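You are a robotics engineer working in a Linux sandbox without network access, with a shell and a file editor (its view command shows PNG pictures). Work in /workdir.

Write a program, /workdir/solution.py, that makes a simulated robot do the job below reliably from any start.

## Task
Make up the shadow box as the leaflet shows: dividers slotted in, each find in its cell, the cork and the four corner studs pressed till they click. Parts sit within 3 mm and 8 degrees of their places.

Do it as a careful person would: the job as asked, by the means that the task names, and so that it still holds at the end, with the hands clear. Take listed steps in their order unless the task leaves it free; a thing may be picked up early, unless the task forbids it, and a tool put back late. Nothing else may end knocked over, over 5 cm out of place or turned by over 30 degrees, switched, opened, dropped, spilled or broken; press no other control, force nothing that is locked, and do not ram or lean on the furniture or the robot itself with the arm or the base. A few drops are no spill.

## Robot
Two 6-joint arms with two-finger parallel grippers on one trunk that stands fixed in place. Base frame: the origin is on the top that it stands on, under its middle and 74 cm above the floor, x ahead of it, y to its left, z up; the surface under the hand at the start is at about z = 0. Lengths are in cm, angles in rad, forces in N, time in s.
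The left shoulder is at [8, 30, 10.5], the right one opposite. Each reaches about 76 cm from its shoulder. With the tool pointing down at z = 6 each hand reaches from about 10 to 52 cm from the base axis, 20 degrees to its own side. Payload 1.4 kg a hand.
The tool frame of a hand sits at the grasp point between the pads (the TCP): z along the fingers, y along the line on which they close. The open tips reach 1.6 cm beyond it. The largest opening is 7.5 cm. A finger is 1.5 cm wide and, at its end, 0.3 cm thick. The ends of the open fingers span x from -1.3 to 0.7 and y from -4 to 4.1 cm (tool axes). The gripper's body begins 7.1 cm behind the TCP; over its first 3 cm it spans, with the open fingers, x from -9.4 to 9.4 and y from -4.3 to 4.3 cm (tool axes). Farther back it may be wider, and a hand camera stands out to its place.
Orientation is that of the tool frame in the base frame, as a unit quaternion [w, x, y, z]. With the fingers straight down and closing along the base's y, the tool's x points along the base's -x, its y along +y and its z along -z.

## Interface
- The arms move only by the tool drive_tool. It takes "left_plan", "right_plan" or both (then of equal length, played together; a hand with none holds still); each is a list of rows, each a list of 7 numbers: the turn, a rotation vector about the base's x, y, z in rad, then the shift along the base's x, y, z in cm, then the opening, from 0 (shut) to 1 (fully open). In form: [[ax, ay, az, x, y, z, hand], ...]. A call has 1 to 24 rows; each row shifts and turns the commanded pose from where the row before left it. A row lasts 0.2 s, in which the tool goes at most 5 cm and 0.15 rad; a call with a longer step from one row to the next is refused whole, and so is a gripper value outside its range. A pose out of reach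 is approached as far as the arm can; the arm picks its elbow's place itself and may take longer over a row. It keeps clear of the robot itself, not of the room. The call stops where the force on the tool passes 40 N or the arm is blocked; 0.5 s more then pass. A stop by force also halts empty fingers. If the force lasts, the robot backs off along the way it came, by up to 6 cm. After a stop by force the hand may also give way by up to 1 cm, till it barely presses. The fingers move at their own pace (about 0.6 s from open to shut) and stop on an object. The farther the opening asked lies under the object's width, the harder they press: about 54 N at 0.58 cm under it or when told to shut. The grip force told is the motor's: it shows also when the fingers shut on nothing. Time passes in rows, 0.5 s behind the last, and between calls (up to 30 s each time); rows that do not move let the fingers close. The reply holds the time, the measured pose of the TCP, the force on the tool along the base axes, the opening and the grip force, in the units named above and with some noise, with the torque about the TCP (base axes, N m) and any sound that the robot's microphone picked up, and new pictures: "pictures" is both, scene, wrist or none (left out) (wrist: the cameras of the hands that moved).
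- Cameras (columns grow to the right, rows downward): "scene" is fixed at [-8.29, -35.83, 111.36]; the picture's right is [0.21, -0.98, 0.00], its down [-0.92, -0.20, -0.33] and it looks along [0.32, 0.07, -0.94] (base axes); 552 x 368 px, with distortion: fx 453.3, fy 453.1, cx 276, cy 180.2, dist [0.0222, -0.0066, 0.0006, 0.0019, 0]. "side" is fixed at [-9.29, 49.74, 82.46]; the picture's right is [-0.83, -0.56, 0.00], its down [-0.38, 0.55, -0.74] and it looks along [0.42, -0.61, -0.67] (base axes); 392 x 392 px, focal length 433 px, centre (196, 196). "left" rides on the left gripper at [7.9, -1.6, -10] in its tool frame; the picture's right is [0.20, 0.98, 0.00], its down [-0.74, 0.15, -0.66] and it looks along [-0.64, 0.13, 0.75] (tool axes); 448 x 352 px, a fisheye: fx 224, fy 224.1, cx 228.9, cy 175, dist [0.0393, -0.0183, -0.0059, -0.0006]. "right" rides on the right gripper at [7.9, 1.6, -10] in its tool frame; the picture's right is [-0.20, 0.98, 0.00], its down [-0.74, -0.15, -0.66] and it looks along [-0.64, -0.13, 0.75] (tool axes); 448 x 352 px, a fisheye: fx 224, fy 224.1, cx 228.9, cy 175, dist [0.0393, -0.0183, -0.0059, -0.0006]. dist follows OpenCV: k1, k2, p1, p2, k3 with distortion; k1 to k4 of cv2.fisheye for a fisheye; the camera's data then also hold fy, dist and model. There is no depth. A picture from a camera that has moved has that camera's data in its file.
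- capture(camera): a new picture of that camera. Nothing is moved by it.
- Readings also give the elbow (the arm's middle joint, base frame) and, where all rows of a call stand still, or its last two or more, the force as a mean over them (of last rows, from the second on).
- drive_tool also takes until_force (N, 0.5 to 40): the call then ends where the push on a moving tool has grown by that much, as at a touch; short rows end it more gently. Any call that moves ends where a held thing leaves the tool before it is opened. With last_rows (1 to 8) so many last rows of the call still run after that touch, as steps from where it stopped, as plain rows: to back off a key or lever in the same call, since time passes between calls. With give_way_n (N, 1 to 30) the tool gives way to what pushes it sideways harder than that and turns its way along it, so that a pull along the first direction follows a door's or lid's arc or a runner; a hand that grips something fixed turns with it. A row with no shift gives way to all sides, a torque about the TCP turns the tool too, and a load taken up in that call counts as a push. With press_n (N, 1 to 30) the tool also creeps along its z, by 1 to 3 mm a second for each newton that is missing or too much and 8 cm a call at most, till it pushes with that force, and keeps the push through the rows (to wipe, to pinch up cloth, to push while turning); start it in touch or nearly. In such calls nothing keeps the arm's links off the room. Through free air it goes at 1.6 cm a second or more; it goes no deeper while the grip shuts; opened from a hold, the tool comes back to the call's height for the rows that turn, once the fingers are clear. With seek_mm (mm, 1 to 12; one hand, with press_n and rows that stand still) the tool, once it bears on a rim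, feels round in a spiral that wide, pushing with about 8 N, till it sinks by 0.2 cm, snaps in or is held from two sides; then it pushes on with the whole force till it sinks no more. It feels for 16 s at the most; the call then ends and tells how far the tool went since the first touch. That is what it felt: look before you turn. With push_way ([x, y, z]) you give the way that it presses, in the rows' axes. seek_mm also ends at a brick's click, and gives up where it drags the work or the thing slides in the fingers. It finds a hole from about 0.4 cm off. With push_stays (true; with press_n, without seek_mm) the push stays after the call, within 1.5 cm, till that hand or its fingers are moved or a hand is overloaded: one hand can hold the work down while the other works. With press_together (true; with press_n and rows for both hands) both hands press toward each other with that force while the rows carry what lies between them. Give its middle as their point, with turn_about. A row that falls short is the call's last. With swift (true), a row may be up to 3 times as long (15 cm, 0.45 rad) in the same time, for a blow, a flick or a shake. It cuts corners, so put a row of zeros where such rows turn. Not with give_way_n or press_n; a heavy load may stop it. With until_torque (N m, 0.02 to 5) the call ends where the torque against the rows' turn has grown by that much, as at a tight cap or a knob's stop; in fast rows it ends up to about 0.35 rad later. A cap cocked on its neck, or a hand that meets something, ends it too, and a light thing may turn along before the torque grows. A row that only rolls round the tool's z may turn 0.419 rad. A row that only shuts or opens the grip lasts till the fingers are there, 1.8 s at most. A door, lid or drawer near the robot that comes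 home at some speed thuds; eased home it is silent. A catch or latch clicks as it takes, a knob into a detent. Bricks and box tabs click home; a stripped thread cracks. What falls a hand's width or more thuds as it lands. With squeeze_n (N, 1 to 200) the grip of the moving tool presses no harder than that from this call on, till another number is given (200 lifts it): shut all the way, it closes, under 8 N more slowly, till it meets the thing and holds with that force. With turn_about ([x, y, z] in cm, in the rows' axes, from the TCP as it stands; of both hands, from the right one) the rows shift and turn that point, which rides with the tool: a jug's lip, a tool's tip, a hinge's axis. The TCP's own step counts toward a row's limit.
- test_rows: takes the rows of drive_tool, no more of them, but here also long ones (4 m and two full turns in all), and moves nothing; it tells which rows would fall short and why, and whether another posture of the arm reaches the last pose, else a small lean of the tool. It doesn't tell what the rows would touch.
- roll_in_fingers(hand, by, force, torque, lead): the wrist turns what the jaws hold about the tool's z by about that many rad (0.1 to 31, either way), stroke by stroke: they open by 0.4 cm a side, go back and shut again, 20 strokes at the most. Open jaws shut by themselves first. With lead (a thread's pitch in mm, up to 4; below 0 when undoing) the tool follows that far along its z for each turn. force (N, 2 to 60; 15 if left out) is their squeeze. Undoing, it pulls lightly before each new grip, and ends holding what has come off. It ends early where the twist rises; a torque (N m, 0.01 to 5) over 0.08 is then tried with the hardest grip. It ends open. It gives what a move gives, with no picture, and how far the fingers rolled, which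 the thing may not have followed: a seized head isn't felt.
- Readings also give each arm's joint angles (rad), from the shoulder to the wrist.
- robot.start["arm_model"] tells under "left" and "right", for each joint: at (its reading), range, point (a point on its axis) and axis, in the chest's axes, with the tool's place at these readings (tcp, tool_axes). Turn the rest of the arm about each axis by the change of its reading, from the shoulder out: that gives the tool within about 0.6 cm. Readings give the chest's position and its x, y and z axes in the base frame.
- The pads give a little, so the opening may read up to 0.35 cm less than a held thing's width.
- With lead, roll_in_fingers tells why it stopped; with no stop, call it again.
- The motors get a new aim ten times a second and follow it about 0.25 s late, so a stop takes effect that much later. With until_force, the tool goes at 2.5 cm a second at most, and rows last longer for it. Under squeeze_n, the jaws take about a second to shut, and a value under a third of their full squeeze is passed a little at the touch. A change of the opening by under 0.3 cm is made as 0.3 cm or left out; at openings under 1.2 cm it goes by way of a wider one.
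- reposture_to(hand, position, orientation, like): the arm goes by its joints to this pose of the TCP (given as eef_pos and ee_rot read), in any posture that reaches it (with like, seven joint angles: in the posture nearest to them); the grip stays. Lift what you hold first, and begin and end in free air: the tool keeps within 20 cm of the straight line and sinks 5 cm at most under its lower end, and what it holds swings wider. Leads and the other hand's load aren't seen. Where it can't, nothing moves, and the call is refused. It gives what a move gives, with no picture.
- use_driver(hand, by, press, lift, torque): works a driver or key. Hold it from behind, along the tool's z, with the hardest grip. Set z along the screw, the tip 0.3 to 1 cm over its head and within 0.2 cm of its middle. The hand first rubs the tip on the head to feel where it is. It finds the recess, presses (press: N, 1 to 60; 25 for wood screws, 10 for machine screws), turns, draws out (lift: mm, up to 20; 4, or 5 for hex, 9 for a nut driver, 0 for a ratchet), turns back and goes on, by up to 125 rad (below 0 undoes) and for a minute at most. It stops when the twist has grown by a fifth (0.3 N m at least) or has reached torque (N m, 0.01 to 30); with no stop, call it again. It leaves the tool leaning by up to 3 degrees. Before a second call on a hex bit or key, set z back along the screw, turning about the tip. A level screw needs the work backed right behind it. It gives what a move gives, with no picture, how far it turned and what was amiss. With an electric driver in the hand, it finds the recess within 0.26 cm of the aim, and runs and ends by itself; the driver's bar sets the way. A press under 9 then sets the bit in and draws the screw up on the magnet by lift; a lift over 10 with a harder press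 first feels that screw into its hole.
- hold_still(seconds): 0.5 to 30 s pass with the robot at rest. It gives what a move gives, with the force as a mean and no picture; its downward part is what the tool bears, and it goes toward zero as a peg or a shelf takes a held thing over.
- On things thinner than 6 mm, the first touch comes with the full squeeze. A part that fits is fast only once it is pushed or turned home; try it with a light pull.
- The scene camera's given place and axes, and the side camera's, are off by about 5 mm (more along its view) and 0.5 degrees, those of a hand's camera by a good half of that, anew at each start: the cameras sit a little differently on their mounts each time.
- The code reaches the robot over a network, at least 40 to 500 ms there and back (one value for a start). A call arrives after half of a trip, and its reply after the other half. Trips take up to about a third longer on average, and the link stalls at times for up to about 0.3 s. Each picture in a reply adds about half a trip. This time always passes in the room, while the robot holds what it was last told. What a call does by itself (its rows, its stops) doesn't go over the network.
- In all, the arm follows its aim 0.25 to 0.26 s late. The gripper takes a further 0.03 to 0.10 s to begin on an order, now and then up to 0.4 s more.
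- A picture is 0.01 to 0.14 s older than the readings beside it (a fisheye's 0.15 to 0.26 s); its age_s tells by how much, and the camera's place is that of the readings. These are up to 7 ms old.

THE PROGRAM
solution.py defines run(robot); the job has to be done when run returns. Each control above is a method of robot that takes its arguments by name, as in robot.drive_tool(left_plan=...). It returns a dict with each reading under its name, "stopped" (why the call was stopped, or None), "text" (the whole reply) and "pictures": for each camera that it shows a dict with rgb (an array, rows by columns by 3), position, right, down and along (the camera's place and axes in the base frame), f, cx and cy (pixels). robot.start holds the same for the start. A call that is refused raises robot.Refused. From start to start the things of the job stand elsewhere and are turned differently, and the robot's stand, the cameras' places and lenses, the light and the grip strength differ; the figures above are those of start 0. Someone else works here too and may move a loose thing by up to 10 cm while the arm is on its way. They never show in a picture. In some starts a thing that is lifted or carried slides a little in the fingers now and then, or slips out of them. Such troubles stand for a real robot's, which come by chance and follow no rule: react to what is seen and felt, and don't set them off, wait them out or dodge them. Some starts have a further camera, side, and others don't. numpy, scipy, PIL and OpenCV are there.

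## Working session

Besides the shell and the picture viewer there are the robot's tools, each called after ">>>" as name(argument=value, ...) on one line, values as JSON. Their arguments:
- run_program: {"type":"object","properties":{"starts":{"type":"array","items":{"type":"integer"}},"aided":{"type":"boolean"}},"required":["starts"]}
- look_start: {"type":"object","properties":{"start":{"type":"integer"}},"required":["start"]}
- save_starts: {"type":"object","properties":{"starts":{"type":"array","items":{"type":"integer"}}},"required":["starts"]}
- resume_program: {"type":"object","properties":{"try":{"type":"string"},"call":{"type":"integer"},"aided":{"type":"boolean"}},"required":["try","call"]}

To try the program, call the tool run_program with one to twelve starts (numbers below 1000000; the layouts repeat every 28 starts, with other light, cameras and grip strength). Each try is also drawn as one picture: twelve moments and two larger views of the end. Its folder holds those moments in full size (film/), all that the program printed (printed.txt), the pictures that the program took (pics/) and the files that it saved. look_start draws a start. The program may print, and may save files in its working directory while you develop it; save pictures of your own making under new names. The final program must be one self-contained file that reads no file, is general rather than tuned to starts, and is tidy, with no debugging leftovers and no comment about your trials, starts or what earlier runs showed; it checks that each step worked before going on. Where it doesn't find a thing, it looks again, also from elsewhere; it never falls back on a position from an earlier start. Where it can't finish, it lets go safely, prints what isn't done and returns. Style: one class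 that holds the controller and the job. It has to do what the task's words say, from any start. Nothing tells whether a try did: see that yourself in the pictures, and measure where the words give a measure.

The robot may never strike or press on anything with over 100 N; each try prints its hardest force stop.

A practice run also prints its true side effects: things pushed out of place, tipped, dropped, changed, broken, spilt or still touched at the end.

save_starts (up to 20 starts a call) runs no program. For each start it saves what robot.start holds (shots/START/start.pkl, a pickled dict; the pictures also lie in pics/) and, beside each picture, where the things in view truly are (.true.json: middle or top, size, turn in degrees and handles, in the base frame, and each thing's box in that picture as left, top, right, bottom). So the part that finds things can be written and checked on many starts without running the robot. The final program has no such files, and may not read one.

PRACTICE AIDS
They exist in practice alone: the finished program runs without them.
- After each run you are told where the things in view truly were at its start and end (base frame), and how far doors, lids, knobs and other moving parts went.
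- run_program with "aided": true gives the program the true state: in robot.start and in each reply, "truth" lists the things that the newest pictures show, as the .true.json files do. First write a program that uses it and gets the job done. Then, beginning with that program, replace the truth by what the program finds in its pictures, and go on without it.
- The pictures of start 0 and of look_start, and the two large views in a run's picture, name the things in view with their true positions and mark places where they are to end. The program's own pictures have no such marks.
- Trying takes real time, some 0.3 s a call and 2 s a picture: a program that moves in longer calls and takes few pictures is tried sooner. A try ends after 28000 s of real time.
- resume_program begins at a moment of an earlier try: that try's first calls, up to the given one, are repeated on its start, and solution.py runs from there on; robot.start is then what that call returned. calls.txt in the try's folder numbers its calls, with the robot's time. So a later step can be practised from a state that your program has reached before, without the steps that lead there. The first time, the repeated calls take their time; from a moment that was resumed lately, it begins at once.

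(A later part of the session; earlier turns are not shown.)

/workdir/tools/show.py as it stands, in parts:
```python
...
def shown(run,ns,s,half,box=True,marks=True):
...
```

>>> run_program(starts=[60,66,67,69,70,71,74,75,76,77,78,57])

```text
start 60: the program ran to its end; ended at 2221 s after 1109 calls; force stops 0; side effects: none; picture: runs/024_start60/film.png
truly, at the start (base frame, cm): shadow box middle [21.3, -3.1, 2.1], turned 168.0 degrees; red spool middle [29.1, -34.9, 1.4], turned 165.0 degrees; teal spool middle [34.4, -38.1, 1.4], turned 19.0 degrees; tiny bottle middle [39.1, -40.8, 1.6], turned 62.0 degrees; large cog middle [33.8, -22.4, 0.4], turned 108.0 degrees; small cog middle [0.0, -36.8, 0.4], turned 82.0 degrees; large disc bead middle [26.1, -28.0, 0.4], turned 65.0 degrees; small disc bead middle [31.1, -44.5, 0.4], turned 128.0 degrees; domino middle [1.5, -14.5, 0.5], turned 55.0 degrees; resin mask middle [11.8, -21.2, 0.5], turned 14.0 degrees; thimble middle [23.8, -43.2, 1.1], turned 135.0 degrees; long divider middle [16.5, 23.3, 1.8], turned -90.0 degrees; short divider middle [21.0, 23.3, 1.8], turned -90.0 degrees; short divider middle [25.5, 23.3, 1.8], turned -90.0 degrees; short divider middle [30.0, 23.3, 1.8], turned -90.0 degrees; cork middle [22.7, -48.5, 0.7], turned 8.0 degrees
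truly, at the end (base frame, cm): shadow box middle [23.4, -4.5, 2.1], turned 166.0 degrees; red spool middle [29.1, -34.9, 1.4], turned 165.0 degrees; teal spool middle [34.4, -38.1, 1.4], turned 19.0 degrees; tiny bottle middle [39.1, -40.8, 1.6], turned 62.0 degrees; large cog middle [33.8, -22.4, 0.4], turned 108.0 degrees; small cog middle [0.0, -36.8, 0.4], turned 82.0 degrees; large disc bead middle [26.1, -28.0, 0.4], turned 65.0 degrees; small disc bead middle [31.1, -44.5, 0.4], turned 128.0 degrees; domino middle [1.5, -14.5, 0.5], turned 55.0 degrees; resin mask middle [11.8, -21.2, 0.5], turned 14.0 degrees; thimble middle [23.8, -43.2, 1.1], turned 135.0 degrees; long divider middle [25.6, -6.2, 2.5], turned 166.0 degrees; short divider middle [38.9, 25.5, 0.2], turned -1.0 degrees; short divider middle [37.2, 15.5, 0.2], turned -136.0 degrees; short divider middle [39.2, 27.7, 0.4], turned -2.0 degrees; cork middle [22.7, -48.5, 0.7], turned 8.0 degrees
aborted
missing 18 ['short divider'] unseen []

start 66: the program ran to its end; ended at 921 s after 497 calls; force stops 0; side effects: none; picture: runs/024_start66/film.png
truly, at the start (base frame, cm): shadow box middle [27.8, -1.0, 2.1], turned -88.0 degrees; red spool middle [25.5, -18.8, 1.4], turned 42.0 degrees; teal spool middle [11.5, -38.2, 1.4], turned 143.0 degrees; tiny bottle middle [23.4, -24.5, 1.6], turned 38.0 degrees; large cog middle [12.5, -15.6, 0.4], turned -145.0 degrees; small cog middle [27.7, -35.0, 0.4], turned -80.0 degrees; large disc bead middle [39.3, -31.0, 0.4], turned -16.0 degrees; small disc bead middle [44.3, -24.7, 0.4], turned -90.0 degrees; domino middle [35.4, -42.6, 0.5], turned 144.0 degrees; resin mask middle [16.1, -27.8, 0.5], turned -1.0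 degrees; thimble middle [31.5, -23.6, 1.1], turned 122.0 degrees; long divider middle [21.5, 28.3, 1.8], turned -90.0 degrees; short divider middle [26.0, 28.3, 1.8], turned -90.0 degrees; short divider middle [30.5, 28.3, 1.8], turned -90.0 degrees; short divider middle [35.0, 28.3, 1.8], turned -90.0 degrees; cork middle [48.1, -27.6, 0.7], turned 90.0 degrees
truly, at the end (base frame, cm): shadow box middle [28.2, -0.9, 2.1], turned -89.0 degrees; red spool middle [31.2, 8.1, 2.0], turned 58.0 degrees; teal spool middle [25.2, -10.0, 2.0], turned 145.0 degrees; tiny bottle middle [31.4, -3.9, 2.2], turned 113.0 degrees; large cog middle [31.5, -9.9, 2.6], turned -117.0 degrees; small cog middle [31.5, -9.9, 3.4], turned -19.0 degrees; large disc bead middle [24.9, 7.9, 2.6], turned 76.0 degrees; small disc bead middle [24.9, 7.9, 3.4], turned -74.0 degrees; domino middle [25.0, 2.0, 2.7], turned 91.0 degrees; resin mask middle [31.3, 2.1, 2.9], turned -89.0 degrees; thimble middle [25.1, -4.1, 2.7], turned 109.0 degrees; long divider middle [28.3, -0.9, 1.9], turned -89.0 degrees; short divider middle [28.1, 5.0, 1.9], turned 1.0 degrees; short divider middle [28.2, -0.9, 1.9], turned 1.0 degrees; short divider middle [28.4, -7.0, 1.9], turned 1.0 degrees; cork middle [31.4, -3.9, 3.9], turned 166.0 degrees
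missing 0 [] unseen []

start 67: the program ran to its end; ended at 841 s after 477 calls; force stops 0; side effects: none; picture: runs/024_start67/film.png
truly, at the start (base frame, cm): shadow box middle [27.0, -0.9, 2.1], turned -94.0 degrees; red spool middle [29.3, -45.9, 1.4], turned -128.0 degrees; teal spool middle [16.1, -21.4, 1.4], turned 142.0 degrees; tiny bottle middle [40.6, -30.3, 1.6], turned 152.0 degrees; large cog middle [24.5, -29.1, 0.4], turned -19.0 degrees; small cog middle [13.4, -7.4, 0.4], turned -55.0 degrees; large disc bead middle [45.2, 2.1, 0.4], turned -117.0 degrees; small disc bead middle [18.9, -44.5, 0.4], turned 126.0 degrees; domino middle [5.4, -7.1, 0.5], turned 117.0 degrees; resin mask middle [31.9, -37.1, 0.5], turned -49.0 degrees; thimble middle [16.5, -36.9, 1.1], turned -19.0 degrees; long divider middle [21.5, 28.3, 1.8], turned -90.0 degrees; short divider middle [26.0, 28.3, 1.8], turned -90.0 degrees; short divider middle [30.5, 28.3, 1.8], turned -90.0 degrees; short divider middle [35.0, 28.3, 1.8], turned -90.0 degrees; cork middle [16.8, -28.3, 0.7], turned 85.0 degrees
truly, at the end (base frame, cm): shadow box middle [27.0, -0.9, 2.1], turned -94.0 degrees; red spool middle [30.8, 7.8, 2.0], turned -45.0 degrees; teal spool middle [23.2, -9.7, 2.0], turned 151.0 degrees; tiny bottle middle [30.0, -4.2, 2.2], turned -123.0 degrees; large cog middle [29.5, -10.2, 2.6], turned 58.0 degrees; small cog middle [29.5, -10.2, 3.4], turned -97.0 degrees; large disc bead middle [24.6, 8.2, 2.6], turned -78.0 degrees; small disc bead middle [24.6, 8.3, 3.4], turned -60.0 degrees; domino middle [24.1, 2.4, 2.7], turned 86.0 degrees; resin mask middle [30.3, 1.8, 2.9], turned -94.0 degrees; thimble middle [23.7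, -3.7, 2.7], turned 156.0 degrees; long divider middle [27.0, -0.9, 1.9], turned -94.0 degrees; short divider middle [27.5, 5.1, 1.9], turned -4.0 degrees; short divider middle [26.6, -6.9, 1.9], turned -4.0 degrees; short divider middle [27.1, -0.9, 1.9], turned -5.0 degrees; cork middle [30.0, -4.2, 3.9], turned 110.0 degrees
missing 0 [] unseen []

start 69: the program ran to its end; ended at 1054 s after 535 calls; force stops 0; side effects: none; picture: runs/024_start69/film.png
truly, at the start (base frame, cm): shadow box middle [26.8, -8.5, 2.1], turned -90.0 degrees; red spool middle [15.1, -24.3, 1.4], turned -34.0 degrees; teal spool middle [35.8, -50.3, 1.4], turned 167.0 degrees; tiny bottle middle [36.7, -33.7, 1.6], turned 13.0 degrees; large cog middle [41.2, -27.2, 0.4], turned 75.0 degrees; small cog middle [42.4, -51.2, 0.4], turned 133.0 degrees; large disc bead middle [14.2, -16.1, 0.4], turned -49.0 degrees; small disc bead middle [31.5, -26.2, 0.4], turned 64.0 degrees; domino middle [38.9, -0.4, 0.5], turned 132.0 degrees; resin mask middle [31.7, -40.5, 0.5], turned 27.0 degrees; thimble middle [42.4, -33.4, 1.1], turned -137.0 degrees; long divider middle [21.5, 18.3, 1.8], turned -90.0 degrees; short divider middle [26.0, 18.3, 1.8], turned -90.0 degrees; short divider middle [30.5, 18.3, 1.8], turned -90.0 degrees; short divider middle [35.0, 18.3, 1.8], turned -90.0 degrees; cork middle [23.9, -45.7, 0.7], turned 130.0 degrees
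truly, at the end (base frame, cm): shadow box middle [26.8, -8.4, 2.1], turned -90.0 degrees; red spool middle [29.9, 0.5, 2.0], turned 147.0 degrees; teal spool middle [23.6, -17.3, 2.0], turned -163.0 degrees; tiny bottle middle [29.9, -11.5, 2.2], turned 102.0 degrees; large cog middle [29.9, -17.4, 2.6], turned 114.0 degrees; small cog middle [29.9, -17.4, 3.4], turned 123.0 degrees; large disc bead middle [23.7, 0.6, 2.6], turned -65.0 degrees; small disc bead middle [23.7, 0.6, 3.4], turned 106.0 degrees; domino middle [23.7, -5.1, 2.8], turned 90.0 degrees; resin mask middle [30.0, -5.4, 2.9], turned -90.0 degrees; thimble middle [23.6, -11.5, 2.7], turned -137.0 degrees; long divider middle [26.8, -8.4, 1.9], turned -90.0 degrees; short divider middle [26.9, -2.4, 1.9], turned 0.0 degrees; short divider middle [26.8, -8.4, 1.9], turned 0.0 degrees; short divider middle [26.7, -14.4, 1.9], turned 180.0 degrees; cork middle [29.9, -11.5, 3.9], turned -171.0 degrees
missing 0 [] unseen []

start 70: the program ran to its end; ended at 1359 s after 762 calls; force stops 0; side effects: none; picture: runs/024_start70/film.png
truly, at the start (base frame, cm): shadow box middle [29.6, -9.7, 2.1], turned -95.0 degrees; red spool middle [40.3, -47.5, 1.4], turned -173.0 degrees; teal spool middle [11.0, -41.1, 1.4], turned -116.0 degrees; tiny bottle middle [35.6, -42.0, 1.6], turned -34.0 degrees; large cog middle [29.1, -44.1, 0.4], turned -140.0 degrees; small cog middle [16.9, -19.8, 0.4], turned -88.0 degrees; large disc bead middle [40.9, -41.2, 0.4], turned -88.0 degrees; small disc bead middle [40.1, -28.2, 0.4], turned 114.0 degrees; domino middle [9.1, -5.2, 0.5], turned -49.0 degrees; resin mask middle [7.8, -16.3, 0.5], turned 67.0 degrees; thimble middle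 [29.9, -50.3, 1.1], turned -51.0 degrees; long divider middle [23.3, 18.3, 1.8], turned -88.0 degrees; short divider middle [26.0, 18.3, 1.8], turned -90.0 degrees; short divider middle [30.5, 18.3, 1.8], turned -90.0 degrees; short divider middle [35.0, 18.3, 1.8], turned -90.0 degrees; cork middle [15.4, -41.2, 0.7], turned -152.0 degrees
truly, at the end (base frame, cm): shadow box middle [29.3, -9.5, 2.1], turned -96.0 degrees; red spool middle [33.4, -1.0, 2.0], turned -153.0 degrees; teal spool middle [25.2, -18.1, 2.0], turned -111.0 degrees; tiny bottle middle [32.2, -12.8, 2.2], turned 75.0 degrees; large cog middle [31.5, -18.8, 2.6], turned -51.0 degrees; small cog middle [31.5, -18.8, 3.4], turned -171.0 degrees; large disc bead middle [27.2, -0.2, 2.6], turned 9.0 degrees; small disc bead middle [27.2, -0.2, 3.4], turned 121.0 degrees; domino middle [26.5, -6.2, 2.7], turned 84.0 degrees; resin mask middle [32.8, -6.9, 2.9], turned -96.0 degrees; thimble middle [25.9, -12.2, 2.7], turned -12.0 degrees; long divider middle [29.3, -9.6, 1.9], turned -96.0 degrees; short divider middle [30.0, -3.5, 1.9], turned -6.0 degrees; short divider middle [29.4, -9.5, 1.9], turned -6.0 degrees; short divider middle [28.7, -15.5, 1.9], turned -6.0 degrees; cork middle [32.2, -12.8, 3.9], turned -40.0 degrees
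missing 0 [] unseen []

start 71: the program ran to its end; ended at 1045 s after 594 calls; force stops 0; side effects: none; picture: runs/024_start71/film.png
truly, at the start (base frame, cm): shadow box middle [30.5, 20.6, 2.1], turned -81.0 degrees; red spool middle [14.7, 3.6, 1.4], turned -27.0 degrees; teal spool middle [8.2, 4.2, 1.4], turned 140.0 degrees; tiny bottle middle [43.6, 14.5, 1.6], turned -103.0 degrees; large cog middle [22.1, -12.7, 0.4], turned 149.0 degrees; small cog middle [42.3, 1.2, 0.4], turned -119.0 degrees; large disc bead middle [12.9, -7.5, 0.4], turned -167.0 degrees; small disc bead middle [34.8, -19.3, 0.4], turned -15.0 degrees; domino middle [19.9, -20.4, 0.5], turned 19.0 degrees; resin mask middle [34.2, -3.0, 0.5], turned 138.0 degrees; thimble middle [17.4, 12.5, 1.1], turned -62.0 degrees; long divider middle [21.5, 48.3, 1.8], turned -90.0 degrees; short divider middle [26.0, 48.3, 1.8], turned -90.0 degrees; short divider middle [30.5, 48.3, 1.8], turned -90.0 degrees; short divider middle [35.0, 48.3, 1.8], turned -90.0 degrees; cork middle [3.8, -14.5, 0.7], turned 96.0 degrees
truly, at the end (base frame, cm): shadow box middle [30.5, 20.6, 2.1], turned -81.0 degrees; red spool middle [32.3, 30.0, 2.0], turned 59.0 degrees; teal spool middle [28.8, 11.2, 2.0], turned 166.0 degrees; tiny bottle middle [34.0, 18.1, 2.2], turned -166.0 degrees; large cog middle [34.9, 12.2, 2.6], turned 174.0 degrees; small cog middle [34.9, 12.2, 3.4], turned -120.0 degrees; large disc bead middle [26.0, 29.0, 2.6], turned -80.0 degrees; small disc bead middle [26.0, 29.0, 3.4], turned -171.0 degrees; domino middle [26.7, 23.1, 2.8], turned 99.0 degrees; resin mask middle [33.1, 24.0, 2.9], turned -81.0 degrees; thimble middle [27.8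, 17.2, 2.7], turned 10.0 degrees; long divider middle [30.5, 20.6, 1.9], turned 99.0 degrees; short divider middle [31.4, 14.7, 1.9], turned -171.0 degrees; short divider middle [30.5, 20.6, 1.9], turned -171.0 degrees; short divider middle [29.6, 26.5, 1.9], turned -171.0 degrees; cork middle [34.0, 18.1, 3.9], turned -102.0 degrees
missing 0 [] unseen []

start 74: the program ran to its end; ended at 1438 s after 671 calls; force stops 0; side effects: none; picture: runs/024_start74/film.png
truly, at the start (base frame, cm): shadow box middle [28.0, -10.0, 2.1], turned -90.0 degrees; red spool middle [48.0, -43.5, 1.4], turned 32.0 degrees; teal spool middle [39.1, -50.4, 1.4], turned 72.0 degrees; tiny bottle middle [34.6, -46.2, 1.6], turned 77.0 degrees; large cog middle [12.7, -21.4, 0.4], turned -113.0 degrees; small cog middle [39.7, -0.9, 0.4], turned 127.0 degrees; large disc bead middle [24.3, -36.8, 0.4], turned -141.0 degrees; small disc bead middle [38.8, -23.3, 0.4], turned 105.0 degrees; domino middle [4.4, -44.1, 0.5], turned 82.0 degrees; resin mask middle [18.2, -51.4, 0.5], turned 51.0 degrees; thimble middle [24.9, -27.0, 1.1], turned 83.0 degrees; long divider middle [21.5, 18.3, 1.8], turned -90.0 degrees; short divider middle [26.0, 18.3, 1.8], turned -90.0 degrees; short divider middle [30.5, 18.3, 1.8], turned -90.0 degrees; short divider middle [35.0, 18.3, 1.8], turned -90.0 degrees; cork middle [42.4, -5.2, 0.7], turned 153.0 degrees
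truly, at the end (base frame, cm): shadow box middle [25.3, -12.0, 2.1], turned -92.0 degrees; red spool middle [28.6, -3.1, 2.0], turned 101.0 degrees; teal spool middle [21.8, -20.9, 2.0], turned 69.0 degrees; tiny bottle middle [28.3, -15.1, 2.2], turned -167.0 degrees; large cog middle [12.7, -21.4, 0.4], turned -113.0 degrees; small cog middle [39.7, -0.9, 0.4], turned 127.0 degrees; large disc bead middle [20.4, -1.9, 2.1], turned -82.0 degrees; small disc bead middle [38.8, -23.3, 0.4], turned 105.0 degrees; domino middle [4.4, -44.1, 0.5], turned 82.0 degrees; resin mask middle [18.2, -51.4, 0.5], turned 51.0 degrees; thimble middle [24.9, -27.0, 1.1], turned 83.0 degrees; long divider middle [25.3, -12.0, 1.9], turned -92.0 degrees; short divider middle [25.5, -6.0, 1.9], turned -2.0 degrees; short divider middle [25.3, -11.9, 1.9], turned -2.0 degrees; short divider middle [25.1, -18.0, 1.9], turned 178.0 degrees; cork middle [28.3, -15.1, 3.9], turned -137.0 degrees
missing 11 ['large bead'] unseen []

start 75: the program ran to its end; ended at 1207 s after 669 calls; force stops 0; side effects: none; picture: runs/024_start75/film.png
truly, at the start (base frame, cm): shadow box middle [28.0, 10.0, 2.1], turned -90.0 degrees; red spool middle [3.0, -17.3, 1.4], turned -137.0 degrees; teal spool middle [11.5, -1.8, 1.4], turned -105.0 degrees; tiny bottle middle [19.9, -7.6, 1.6], turned -174.0 degrees; large cog middle [34.2, -10.0, 0.4], turned -65.0 degrees; small cog middle [8.1, 13.0, 0.4], turned -171.0 degrees; large disc bead middle [42.2, -1.3, 0.4], turned -83.0 degrees; small disc bead middle [49.8, -18.1, 0.4], turned -139.0 degrees; domino middle [47.3, -23.9, 0.5], turned 74.0 degrees; resin mask middle [31.5, -18.2, 0.5], turned 106.0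 degrees; thimble middle [14.0, 15.0, 1.1], turned -10.0 degrees; long divider middle [21.5, 38.3, 1.8], turned -90.0 degrees; short divider middle [26.0, 38.3, 1.8], turned -90.0 degrees; short divider middle [30.5, 38.3, 1.8], turned -90.0 degrees; short divider middle [35.0, 38.3, 1.8], turned -90.0 degrees; cork middle [23.8, -9.9, 0.7], turned -90.0 degrees
truly, at the end (base frame, cm): shadow box middle [28.0, 10.1, 2.1], turned -90.0 degrees; red spool middle [31.1, 19.1, 2.0], turned -32.0 degrees; teal spool middle [24.9, 1.1, 2.0], turned -106.0 degrees; tiny bottle middle [31.2, 7.1, 2.2], turned 127.0 degrees; large cog middle [31.2, 1.1, 2.6], turned -39.0 degrees; small cog middle [31.2, 1.2, 3.4], turned 159.0 degrees; large disc bead middle [24.7, 19.1, 2.6], turned -83.0 degrees; small disc bead middle [24.8, 19.0, 3.4], turned -94.0 degrees; domino middle [24.8, 13.1, 2.7], turned 91.0 degrees; resin mask middle [31.0, 13.1, 2.9], turned -90.0 degrees; thimble middle [24.8, 7.1, 2.7], turned -69.0 degrees; long divider middle [28.0, 10.1, 1.9], turned 91.0 degrees; short divider middle [28.0, 4.1, 1.9], turned -180.0 degrees; short divider middle [28.0, 10.1, 1.9], turned -180.0 degrees; short divider middle [27.9, 16.1, 1.9], turned -179.0 degrees; cork middle [31.2, 7.1, 3.9], turned -134.0 degrees
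missing 0 [] unseen []

start 76: the program ran to its end; ended at 1420 s after 702 calls; force stops 0; side effects: none; picture: runs/024_start76/film.png
truly, at the start (base frame, cm): shadow box middle [22.7, -13.4, 2.1], turned -90.0 degrees; red spool middle [12.9, -36.4, 1.4], turned 11.0 degrees; teal spool middle [41.2, -52.2, 1.4], turned 143.0 degrees; tiny bottle middle [37.2, -7.4, 1.6], turned -112.0 degrees; large cog middle [4.6, -17.1, 0.4], turned -90.0 degrees; small cog middle [34.5, -28.3, 0.4], turned 12.0 degrees; large disc bead middle [33.1, -39.1, 0.4], turned -67.0 degrees; small disc bead middle [40.6, -32.3, 0.4], turned -123.0 degrees; domino middle [0.7, -46.7, 0.5], turned 76.0 degrees; resin mask middle [21.1, -33.0, 0.5], turned -41.0 degrees; thimble middle [44.7, -46.5, 1.1], turned -39.0 degrees; long divider middle [16.5, 13.3, 1.8], turned -90.0 degrees; short divider middle [21.0, 13.3, 1.8], turned -90.0 degrees; short divider middle [25.5, 13.3, 1.8], turned -90.0 degrees; short divider middle [30.0, 13.3, 1.8], turned -90.0 degrees; cork middle [36.4, -32.6, 0.7], turned -121.0 degrees
truly, at the end (base frame, cm): shadow box middle [22.7, -13.7, 2.1], turned -90.0 degrees; red spool middle [11.2, -35.9, 1.1], turned 25.0 degrees; teal spool middle [19.5, -22.7, 2.0], turned 163.0 degrees; tiny bottle middle [25.9, -16.7, 2.2], turned -67.0 degrees; large cog middle [4.6, -17.1, 0.4], turned -90.0 degrees; small cog middle [34.5, -28.3, 0.4], turned 12.0 degrees; large disc bead middle [33.1, -39.1, 0.4], turned -67.0 degrees; small disc bead middle [40.6, -32.3, 0.4], turned -123.0 degrees; domino middle [0.7, -46.7, 0.5], turned 76.0 degrees; resin mask middle [21.1, -33.0, 0.5], turned -41.0 degrees; thimble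 middle [44.7, -46.5, 1.1], turned -39.0 degrees; long divider middle [22.7, -13.7, 1.9], turned -90.0 degrees; short divider middle [22.7, -19.7, 1.9], turned 180.0 degrees; short divider middle [22.7, -7.6, 1.9], turned 180.0 degrees; short divider middle [22.7, -13.6, 1.9], turned 180.0 degrees; cork middle [36.4, -32.6, 0.7], turned -121.0 degrees
missing 13 ['red spool'] unseen []

start 77: the program ran to its end; ended at 832 s after 453 calls; force stops 0; side effects: none; picture: runs/024_start77/film.png
truly, at the start (base frame, cm): shadow box middle [27.8, 20.3, 2.1], turned -88.0 degrees; red spool middle [16.3, 24.7, 1.4], turned -31.0 degrees; teal spool middle [14.6, -12.8, 1.4], turned 109.0 degrees; tiny bottle middle [16.4, 0.5, 1.6], turned -56.0 degrees; large cog middle [53.3, -10.6, 0.4], turned -89.0 degrees; small cog middle [29.4, -11.6, 0.4], turned -156.0 degrees; large disc bead middle [8.0, -14.6, 0.4], turned -109.0 degrees; small disc bead middle [30.2, -5.8, 0.4], turned -107.0 degrees; domino middle [24.1, 2.4, 0.5], turned 133.0 degrees; resin mask middle [42.2, -10.3, 0.5], turned -90.0 degrees; thimble middle [38.9, 20.4, 1.1], turned 144.0 degrees; long divider middle [21.5, 48.3, 1.8], turned -90.0 degrees; short divider middle [26.0, 48.3, 1.8], turned -90.0 degrees; short divider middle [30.5, 48.3, 1.8], turned -90.0 degrees; short divider middle [35.0, 48.3, 1.8], turned -90.0 degrees; cork middle [40.2, 14.7, 0.7], turned 22.0 degrees
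truly, at the end (base frame, cm): shadow box middle [27.8, 20.3, 2.1], turned -88.0 degrees; red spool middle [30.6, 29.5, 2.0], turned -75.0 degrees; teal spool middle [25.0, 11.2, 2.0], turned 124.0 degrees; tiny bottle middle [31.0, 17.5, 2.2], turned 20.0 degrees; large cog middle [31.3, 11.4, 2.6], turned -63.0 degrees; small cog middle [31.3, 11.4, 3.4], turned -161.0 degrees; large disc bead middle [24.2, 29.2, 2.6], turned 43.0 degrees; small disc bead middle [24.2, 29.2, 3.4], turned 67.0 degrees; domino middle [24.5, 23.2, 2.7], turned -87.0 degrees; resin mask middle [30.9, 23.4, 2.9], turned -88.0 degrees; thimble middle [24.8, 17.3, 2.7], turned 159.0 degrees; long divider middle [27.8, 20.3, 1.9], turned 92.0 degrees; short divider middle [28.1, 14.4, 1.9], turned -178.0 degrees; short divider middle [27.8, 20.4, 1.9], turned -178.0 degrees; short divider middle [27.6, 26.3, 1.9], turned -178.0 degrees; cork middle [31.0, 17.5, 3.9], turned 23.0 degrees
missing 0 [] unseen []

start 78: the program ran to its end; ended at 1157 s after 538 calls; force stops 0; side effects: none; picture: runs/024_start78/film.png
truly, at the start (base frame, cm): shadow box middle [26.8, 10.6, 2.1], turned -83.0 degrees; red spool middle [11.4, 7.0, 1.4], turned -118.0 degrees; teal spool middle [32.9, -36.4, 1.4], turned 57.0 degrees; tiny bottle middle [14.0, -11.3, 1.6], turned 66.0 degrees; large cog middle [6.1, -16.3, 0.4], turned 26.0 degrees; small cog middle [8.6, -2.3, 0.4], turned -68.0 degrees; large disc bead middle [39.5, -12.3, 0.4], turned -75.0 degrees; small disc bead middle [38.9, -5.5, 0.4], turned -48.0 degrees; domino middle [28.5, -17.7, 0.5], turned -109.0 degrees; resin mask middle [51.1, -17.7, 0.5], turned -22.0 degrees; thimble middle [39.7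, 28.3, 1.1], turned -112.0 degrees; long divider middle [22.7, 38.3, 1.8], turned -92.0 degrees; short divider middle [26.0, 38.3, 1.8], turned -90.0 degrees; short divider middle [30.5, 38.3, 1.8], turned -90.0 degrees; short divider middle [35.0, 38.3, 1.8], turned -90.0 degrees; cork middle [19.0, -28.6, 0.7], turned 74.0 degrees
truly, at the end (base frame, cm): shadow box middle [26.8, 10.6, 2.1], turned -83.0 degrees; red spool middle [28.9, 19.9, 2.0], turned -32.0 degrees; teal spool middle [24.7, 1.3, 2.0], turned 77.0 degrees; tiny bottle middle [30.3, 8.0, 2.2], turned -33.0 degrees; large cog middle [31.0, 2.0, 2.6], turned -86.0 degrees; small cog middle [31.0, 2.1, 3.4], turned -12.0 degrees; large disc bead middle [22.7, 19.2, 2.6], turned -8.0 degrees; small disc bead middle [22.7, 19.2, 3.4], turned -98.0 degrees; domino middle [23.4, 13.3, 2.7], turned -83.0 degrees; resin mask middle [29.6, 14.0, 2.9], turned -84.0 degrees; thimble middle [24.1, 7.3, 2.7], turned -152.0 degrees; long divider middle [26.8, 10.6, 1.9], turned 96.0 degrees; short divider middle [27.5, 4.7, 1.9], turned -174.0 degrees; short divider middle [26.2, 16.6, 1.9], turned -174.0 degrees; short divider middle [26.9, 10.6, 1.9], turned -174.0 degrees; cork middle [30.3, 8.0, 3.9], turned 171.0 degrees
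missing 0 [] unseen []

start 57: the program ran to its end; ended at 768 s after 378 calls; force stops 0; side effects: none; picture: runs/024_start57/film.png
truly, at the start (base frame, cm): shadow box middle [27.8, -9.9, 2.1], turned -92.0 degrees; red spool middle [32.1, -44.3, 1.4], turned 150.0 degrees; teal spool middle [20.8, -27.9, 1.4], turned 121.0 degrees; tiny bottle middle [41.1, 4.2, 1.6], turned -145.0 degrees; large cog middle [31.4, -39.3, 0.4], turned -89.0 degrees; small cog middle [28.6, -50.9, 0.4], turned -105.0 degrees; large disc bead middle [11.4, -44.5, 0.4], turned 68.0 degrees; small disc bead middle [22.2, -35.6, 0.4], turned -174.0 degrees; domino middle [39.5, -9.2, 0.5], turned 63.0 degrees; resin mask middle [41.8, -17.1, 0.5], turned 170.0 degrees; thimble middle [15.9, -6.2, 1.1], turned 158.0 degrees; long divider middle [21.5, 18.3, 1.8], turned -90.0 degrees; short divider middle [26.0, 18.3, 1.8], turned -90.0 degrees; short divider middle [30.5, 18.3, 1.8], turned -90.0 degrees; short divider middle [35.0, 18.3, 1.8], turned -90.0 degrees; cork middle [16.5, -29.9, 0.7], turned -82.0 degrees
truly, at the end (base frame, cm): shadow box middle [27.7, -10.1, 2.1], turned -93.0 degrees; red spool middle [32.1, -44.3, 1.4], turned 150.0 degrees; teal spool middle [20.8, -27.9, 1.4], turned 121.0 degrees; tiny bottle middle [41.3, 6.5, 1.0], turned -165.0 degrees; large cog middle [31.4, -39.3, 0.4], turned -89.0 degrees; small cog middle [28.6, -50.9, 0.4], turned -105.0 degrees; large disc bead middle [11.4, -44.5, 0.4], turned 68.0 degrees; small disc bead middle [22.2, -35.6, 0.4], turned -174.0 degrees; domino middle [39.5, -9.2, 0.5], turned 63.0 degrees; resin mask middle [41.8, -17.1, 0.5], turned 170.0 degrees; thimble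 middle [15.9, -6.2, 1.1], turned 158.0 degrees; long divider middle [27.7, -10.1, 1.9], turned -93.0 degrees; short divider middle [28.0, -4.1, 1.9], turned -3.0 degrees; short divider middle [27.7, -10.1, 1.9], turned -3.0 degrees; short divider middle [27.5, -16.1, 1.9], turned 177.0 degrees; cork middle [16.5, -29.9, 0.7], turned -82.0 degrees
missing 15 ['bottle'] unseen []
```

```bash
cd /workdir
python tools/sum.py 024 57 74 76 | sed 's/ cost [0-9.]*//; s/ lead 0//' | cut -c1-210; echo; grep -n "" runs/024_start60/log.txt | awk -F'[#]' '{print "#"$2}' | awk -F'[# ]' '$2>=45 && $2<=100' | grep -v "box share\|settle" | cut -c1-110 | head -50
```

```text
== 024_start57
 #52 long divider right lean 10 w0.4/2.4 gap 7.1 from [22 18] to [27 -11] | slid
 #123 short divider right lean 30 w0.4/2.4 gap 19.3 from [35 18] to [27 -16] | w; w; w; w; w; w; w; w; w; w; w; w; w; w; w; w; w; w; w; w; w; w; w; w; insert False; deliver -> False; SET_DOWN
 #309 bottle right lean 20 w2.0/4.0 gap 17.5 from [41 3] to [30 -14] | close False 0.0 29.4; pick False
 #325 bottle left lean 20 w2.0/4.0 gap 17.7 from [41 3] to [30 -14] | LOOK_AGAIN; pick False
   (+1 more)
 #340 bottle right lean 20 w2.0/4.0 gap 18.3 from [40 7] to [30 -14] | LOOK_AGAIN; pick False
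 #353 bottle left lean 20 w2.0/4.0 gap 17.2 from [40 7] to [30 -14] | LOOK_AGAIN; pick False
 #356 bottle right lean 20 w2.0/4.0 gap 17.8 from [39 5] to [30 -14] | LOOK_AGAIN; pick False
 #368 bottle left lean 20 w2.0/4.0 gap 17.5 from [41 6] to [30 -14] | LOOK_AGAIN; pick False
== 024_start74
 #123 short divider right lean 30 w0.4/2.4 gap 19.4 from [36 18] to [25 -17] | w; w; w; w; w; w; w; w; w; w; w; w; w; w; w; w; w; w; w; w; w; w; w; w; insert False; deliver -> False; SET_DOWN
 #367 red spool right lean 10 w2.4/4.3 gap 13.1 from [47 -45] to [29 -3] | w; taps1
 #422 large bead right lean 0 w3.0/5.0 gap 2.5 from [24 -38] to [23 -2] | w; w; w; w; w; w; w; w; w; w; w; w; w; w; w; w; w; w; slid; insert False; deliver -> False; SET_DOWN; taps7
 #582 large bead right lean 0 w3.0/5.0 gap 1.8 from [11 4] to [23 -2] | LOOK_AGAIN; pick False
 #588 large bead right lean 0 w3.0/5.0 gap 1.2 from [11 4] to [23 -2] | close False 0.0 18.5; pick False
 #605 large bead right lean 10 w3.0/5.0 gap 1.3 from [11 4] to [23 -2] | X:stopped in row 3 (right hand): the held thing left the tool; th; insert False; deliver -> False; LOSE; LOOK_AGAIN
 #645 large bead right lean 0 w3.0/5.0 gap 2.5 from [24 -38] to [23 -3] | LOOK_AGAIN; pick False
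   (+2 more)
== 024_start76
 #74 short divider right lean 10 w0.4/2.4 gap 8.5 from [21 13] to [22 -20] | w; w; w; w; w; w; w; w; w; w; w; w; w; w; w; w; w; w; w; w; w; w; w; w; insert False; deliver -> False; SET_DOWN
 #234 short divider right lean 0 w0.4/2.4 gap 12.1 from [33 -48] to [22 -20] | w; taps1
 #266 short divider right lean 10 w0.4/2.4 gap 12.2 from [25 13] to [22 -14] | close False 1.68 57.3; pick False
 #358 teal spool right lean 10 w2.4/4.3 gap 14.1 from [40 -53] to [19 -23] | w; w; w; taps3
 #410 red spool right lean 10 w2.4/3.7 gap 0.2 from [12 -37] to [26 -5] | X:None ["right hand out of reach, approached as far as the arm ca; table None; X:None ["right hand out of reach, approached as far as th
 #422 red spool right lean 30 w2.4/3.7 lead 3 gap 0.3 from [12 -37] to [5 -60] relay | 
   (+4 more)
 #452 None | LOOK_EVERYWHERE; STOCK missing []
 #474 red spool right lean 30 w2.4/3.7 lead 3 gap -0.3 from [11 -36] to [5 -60] relay | 
 #483 None | LOOK_EVERYWHERE; STOCK missing []
 #505 red spool right lean 20 w2.4/3.7 gap 0.9 from [12 -38] to [26 -5] | 
   (+6 more)
 #548 None | LOOK_EVERYWHERE; STOCK missing []
 #571 red spool right lean 20 w2.4/3.7 lead 3 gap -0.4 from [11 -37] to [26 -5] | 
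   (+2 more)
 #592 None | LOOK_EVERYWHERE; STOCK missing []
 #614 red spool right lean 10 w2.4/3.7 gap -0.1 from [11 -38] to [26 -5] | 
   (+3 more)
 #639 None | LOOK_EVERYWHERE; STOCK missing []
 #662 red spool right lean 20 w2.4/3.7 gap -0.2 from [11 -37] to [26 -5] | 
   (+1 more)
 #677 None | LOOK_EVERYWHERE; STOCK missing ['red spool']

#47 t96 calibrate True 9 [21.34 -3.25 2.92 0.01]
#47 t96 STOCK missing []
#47 t96 PLAN long divider left lean 10 cost 2.6 w0.4/2.4 lead 0 gap 1.9 from [17 23] to [21 -3] 
#52 t137  measure long divider 0.81 [0.21 0.01 0.18 -0.01]
#56 t143  close True 0.3 53.2 [-0.01 0.00 0.02]
#57 t145  glide rise  err [0.03 0.23 -0.17] F [0 0 -1] 
#57 t145  held merit 0.43 n 50 [0.00 0.00 0.00] [0 0 0]  
#57 t145 pick True
#59 t150  held merit 0.64 n 64 [-0.39 -0.04 -0.12] [-2 50 14] SLID 
#62 t157  held merit 0.66 n 61 [0.00 -0.00 -0.00] [1 -3 -5] SLID miss [-0.16 -0.06 3.53] -12
#68 t169  glide insert  err [-0.28 0.17 0.50] F [-0 1 7] miss [-0.35 0.07 1.92] 3
#69 t171  glide work_in 3 err [-0.29 0.21 0.76] F [-3 2 13] miss [-0.36 0.10 1.86] 4
#70 t176  WIGGLE work_in miss [-0.22 0.13 0.42] 8
#70 t176 insert True miss [-0.22 0.13 0.42] 8
#71 t177  glide ease  err [0.04 -0.04 0.04] F [-2 -0 3] 
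#73 t179  glide rise  err [0.05 0.02 -1.08] F [-1 0 -2] 
#73 t179 SEATED long divider rating 0.72 share 0.72 n 113 [-0.15 0.09 -0.02] [52 4 -1]
#73 t179 PLAN short divider left lean 0 cost 1.2 w0.4/2.4 lead 0 gap 9.5 from [26 23] to [16 -2] 
#75 t184  measure short divider 0.85 [0.40 0.01 -0.19 -0.00]
#80 t192  close True 0.29 53.3 [-0.02 0.00 0.03]
#81 t194  glide rise  err [-0.18 0.13 -0.34] F [0 0 -2] 
#81 t194  held merit 0.67 n 43 [-0.07 -0.02 -0.02] [2 11 2]  
#81 t194 pick True
#83 t197  held merit 0.72 n 39 [0.02 -0.02 0.01] [-1 -3 -6]  
#85 t200  held merit 0.70 n 36 [-0.01 -0.01 -0.00] [1 2 -2]  miss [-0.17 -0.10 3.23] -1
#91 t211  glide insert  err [0.04 0.02 0.71] F [-1 0 3] miss [0.02 -0.03 2.45] 2
#91 t211  BLOCKED excess -0.03 miss [0.02 -0.03 2.45] 2
#92 t211  held merit 0.74 n 40 [0.08 -0.01 0.02] [-1 -6 0]  miss [0.17 -0.06 2.48] 3
#97 t221  glide insert  err [-0.03 0.07 0.46] F [0 0 4] miss [0.05 0.06 2.20] -5
#98 t222  glide work_in 3 err [-0.04 0.13 0.26] F [-0 1 4] miss [0.09 0.08 1.68] -0
#99 t224  glide work_in 3 err [-0.02 0.16 0.34] F [-1 2 4] miss [0.12 0.07 1.23] -0
#100 t228  WIGGLE work_in miss [0.11 0.15 1.05] -2
```

```bash
cd /workdir/tools; python - <<'E'
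from show import *
ims=shown('024_start60',[52,57,59,73],1.5,0,box=False)
cv2.imwrite('/workdir/v/a.png',np.vstack([np.hstack(ims[:2]),np.hstack(ims[2:])]))
E
```

```text
(no output)
```

View /workdir/v/a.png

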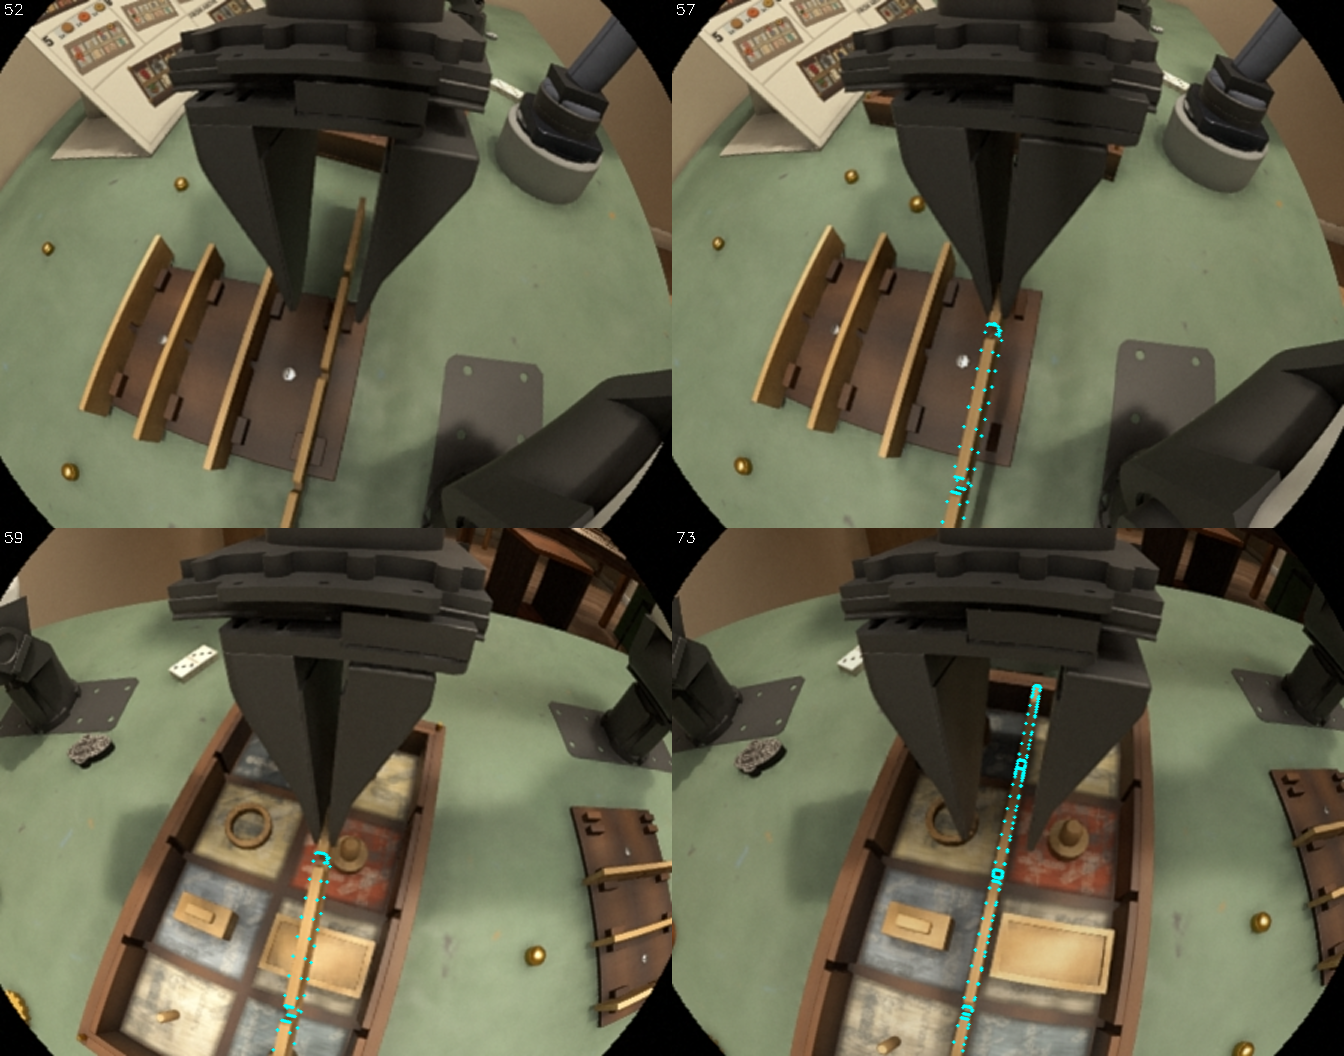

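```bash
cd /workdir; p(){ echo "== $1"; awk -F'[# ]' -v a=$2 -v b=$3 '$2>=a && $2<=b' runs/024_start$1/log.txt | grep -v "box share\|settle\|measure" | sed 's/ t[0-9]* / /; s/held merit//; s/glide //; s/  */ /g' | cut -c1-100 | head -$4; }; p 60 100 125 17; p 57 128 165 22; p 76 80 110 16
```

```text
== 60
#100 WIGGLE work_in miss [0.11 0.15 1.05] -2
#101 work_in 5 err [-0.03 0.16 0.72] F [0 -1 11] miss [0.14 0.09 0.98] -2
#102 WIGGLE work_in miss [0.18 0.10 0.95] -3
#103 work_in 7 err [-0.07 0.21 0.76] F [-1 1 12] miss [0.17 0.13 0.92] -0
#104 ease err [0.04 0.09 0.13] F [0 4 0] miss [0.27 0.10 1.05] -0
#105 0.47 n 25 [0.16 -0.01 -0.01] [-1 5 8] miss [0.42 -0.02 1.04] 10
#108 insert err [0.05 0.04 -0.04] F [-0 0 1] miss [0.13 -0.04 1.68] 0
#109 work_in 3 err [0.01 -0.00 0.17] F [1 -2 8] miss [0.06 0.01 1.06] 0
#110 work_in 3 err [0.03 0.01 0.76] F [1 -1 10] miss [0.08 -0.01 1.03] 0
#111 WIGGLE work_in miss [0.14 -0.00 1.00] -4
#112 work_in 5 err [0.04 0.10 0.76] F [0 0 12] miss [0.16 0.00 0.97] 0
#113 WIGGLE work_in miss [0.25 -0.01 0.94] 3
#114 work_in 7 err [-0.02 0.18 0.79] F [-0 0 12] miss [0.23 0.06 0.94] 3
#115 ease err [0.13 0.08 0.08] F [-0 0 2] miss [0.34 -0.05 1.01] 3
#116 0.51 n 25 [0.13 0.01 -0.00] [-1 2 6] miss [0.45 0.01 1.05] 6
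#119 insert err [0.00 -0.07 0.01] F [0 0 1] miss [-0.12 -0.02 1.73] 1
#120 work_in 3 err [-0.07 -0.04 0.20] F [0 -1 7] miss [-0.12 0.07 1.13] -2
== 57
#134 close True 0.31 51.0 [-0.03 0.00 0.21]
#135 rise err [0.05 -0.14 -0.01] F [-2 -2 -1] 
#135 0.81 n 39 [0.06 -0.02 -0.02] [0 5 5] 
#135 pick True
#137 0.68 n 32 [-0.03 0.01 0.00] [2 -6 3] 
#139 0.64 n 31 [-0.04 0.01 0.01] [2 -6 3] miss [-0.12 0.05 2.87] 1
#144 insert err [-0.02 0.02 0.45] F [-2 1 6] miss [0.02 -0.01 2.18] 3
#145 work_in 3 err [0.06 0.03 0.46] F [-0 -0 8] miss [-0.06 -0.07 1.85] 7
#146 WIGGLE work_in miss [-0.15 -0.09 1.47] 2
#147 work_in 5 err [0.18 0.10 0.47] F [1 -1 9] miss [-0.19 -0.15 1.15] 6
#148 WIGGLE work_in miss [-0.39 -0.07 1.12] -0
#149 work_in 7 err [0.32 0.00 0.71] F [-1 -0 15] miss [-0.35 -0.07 1.08] 1
#150 ease err [0.15 -0.08 0.14] F [-1 1 2] miss [-0.52 -0.00 1.22] -1
#151 0.48 n 23 [-0.02 -0.00 0.02] [-1 3 6] miss [-0.59 -0.01 1.23] 4
#156 insert err [-0.00 -0.05 -0.04] F [0 -0 1] miss [0.00 0.05 1.68] -0
#157 work_in 3 err [0.02 -0.05 0.38] F [-2 -0 8] miss [-0.03 0.03 1.28] 3
#158 WIGGLE work_in miss [-0.12 0.04 1.23] 1
#159 work_in 5 err [0.04 -0.05 0.73] F [-3 -1 14] miss [-0.07 0.01 1.18] 3
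#160 WIGGLE work_in miss [-0.10 -0.02 1.17] 4
#161 work_in 7 err [0.05 -0.06 0.63] F [-4 -0 15] miss [-0.07 0.02 1.02] 5
#162 ease err [0.28 -0.00 0.22] F [1 2 2] miss [-0.39 -0.01 1.28] 2
#163 0.57 n 28 [-0.16 -0.00 0.10] [-1 5 7] miss [-0.56 -0.01 1.25] 9
== 76
#82 close True 0.3 56.5 [-0.01 0.00 0.13]
#83 rise err [-0.05 -0.21 -0.46] F [-1 -1 -0] 
#83 0.58 n 29 [0.11 -0.02 -0.01] [1 7 4] 
#83 pick True
#85 0.84 n 41 [-0.07 -0.02 -0.01] [1 -10 -1] 
#87 0.83 n 40 [0.03 0.01 0.01] [2 8 -0] miss [0.16 0.12 2.91] -4
#91 insert err [-0.06 0.03 0.33] F [0 1 5] miss [0.05 -0.04 2.07] -1
#92 work_in 3 err [-0.06 0.02 0.72] F [1 -1 12] miss [0.06 -0.03 1.99] -1
#93 WIGGLE work_in miss [0.06 -0.05 1.67] -4
#94 work_in 5 err [0.01 0.03 0.58] F [2 -1 12] miss [-0.00 -0.08 1.44] -2
#95 WIGGLE work_in miss [-0.14 -0.05 1.17] 0
#96 work_in 7 err [0.13 0.02 0.76] F [2 -2 18] miss [-0.15 -0.07 1.15] -0
#97 ease err [0.08 -0.02 0.06] F [-1 -1 2] miss [-0.22 -0.06 1.21] -2
#98 0.48 n 22 [-0.15 -0.00 0.03] [-1 4 18] miss [-0.42 -0.02 1.24] 16
#103 insert err [-0.03 -0.05 -0.01] F [-1 -0 0] miss [0.02 0.06 1.73] 2
#104 work_in 3 err [-0.08 -0.09 0.39] F [-0 -0 8] miss [0.08 0.09 1.31] 4
```

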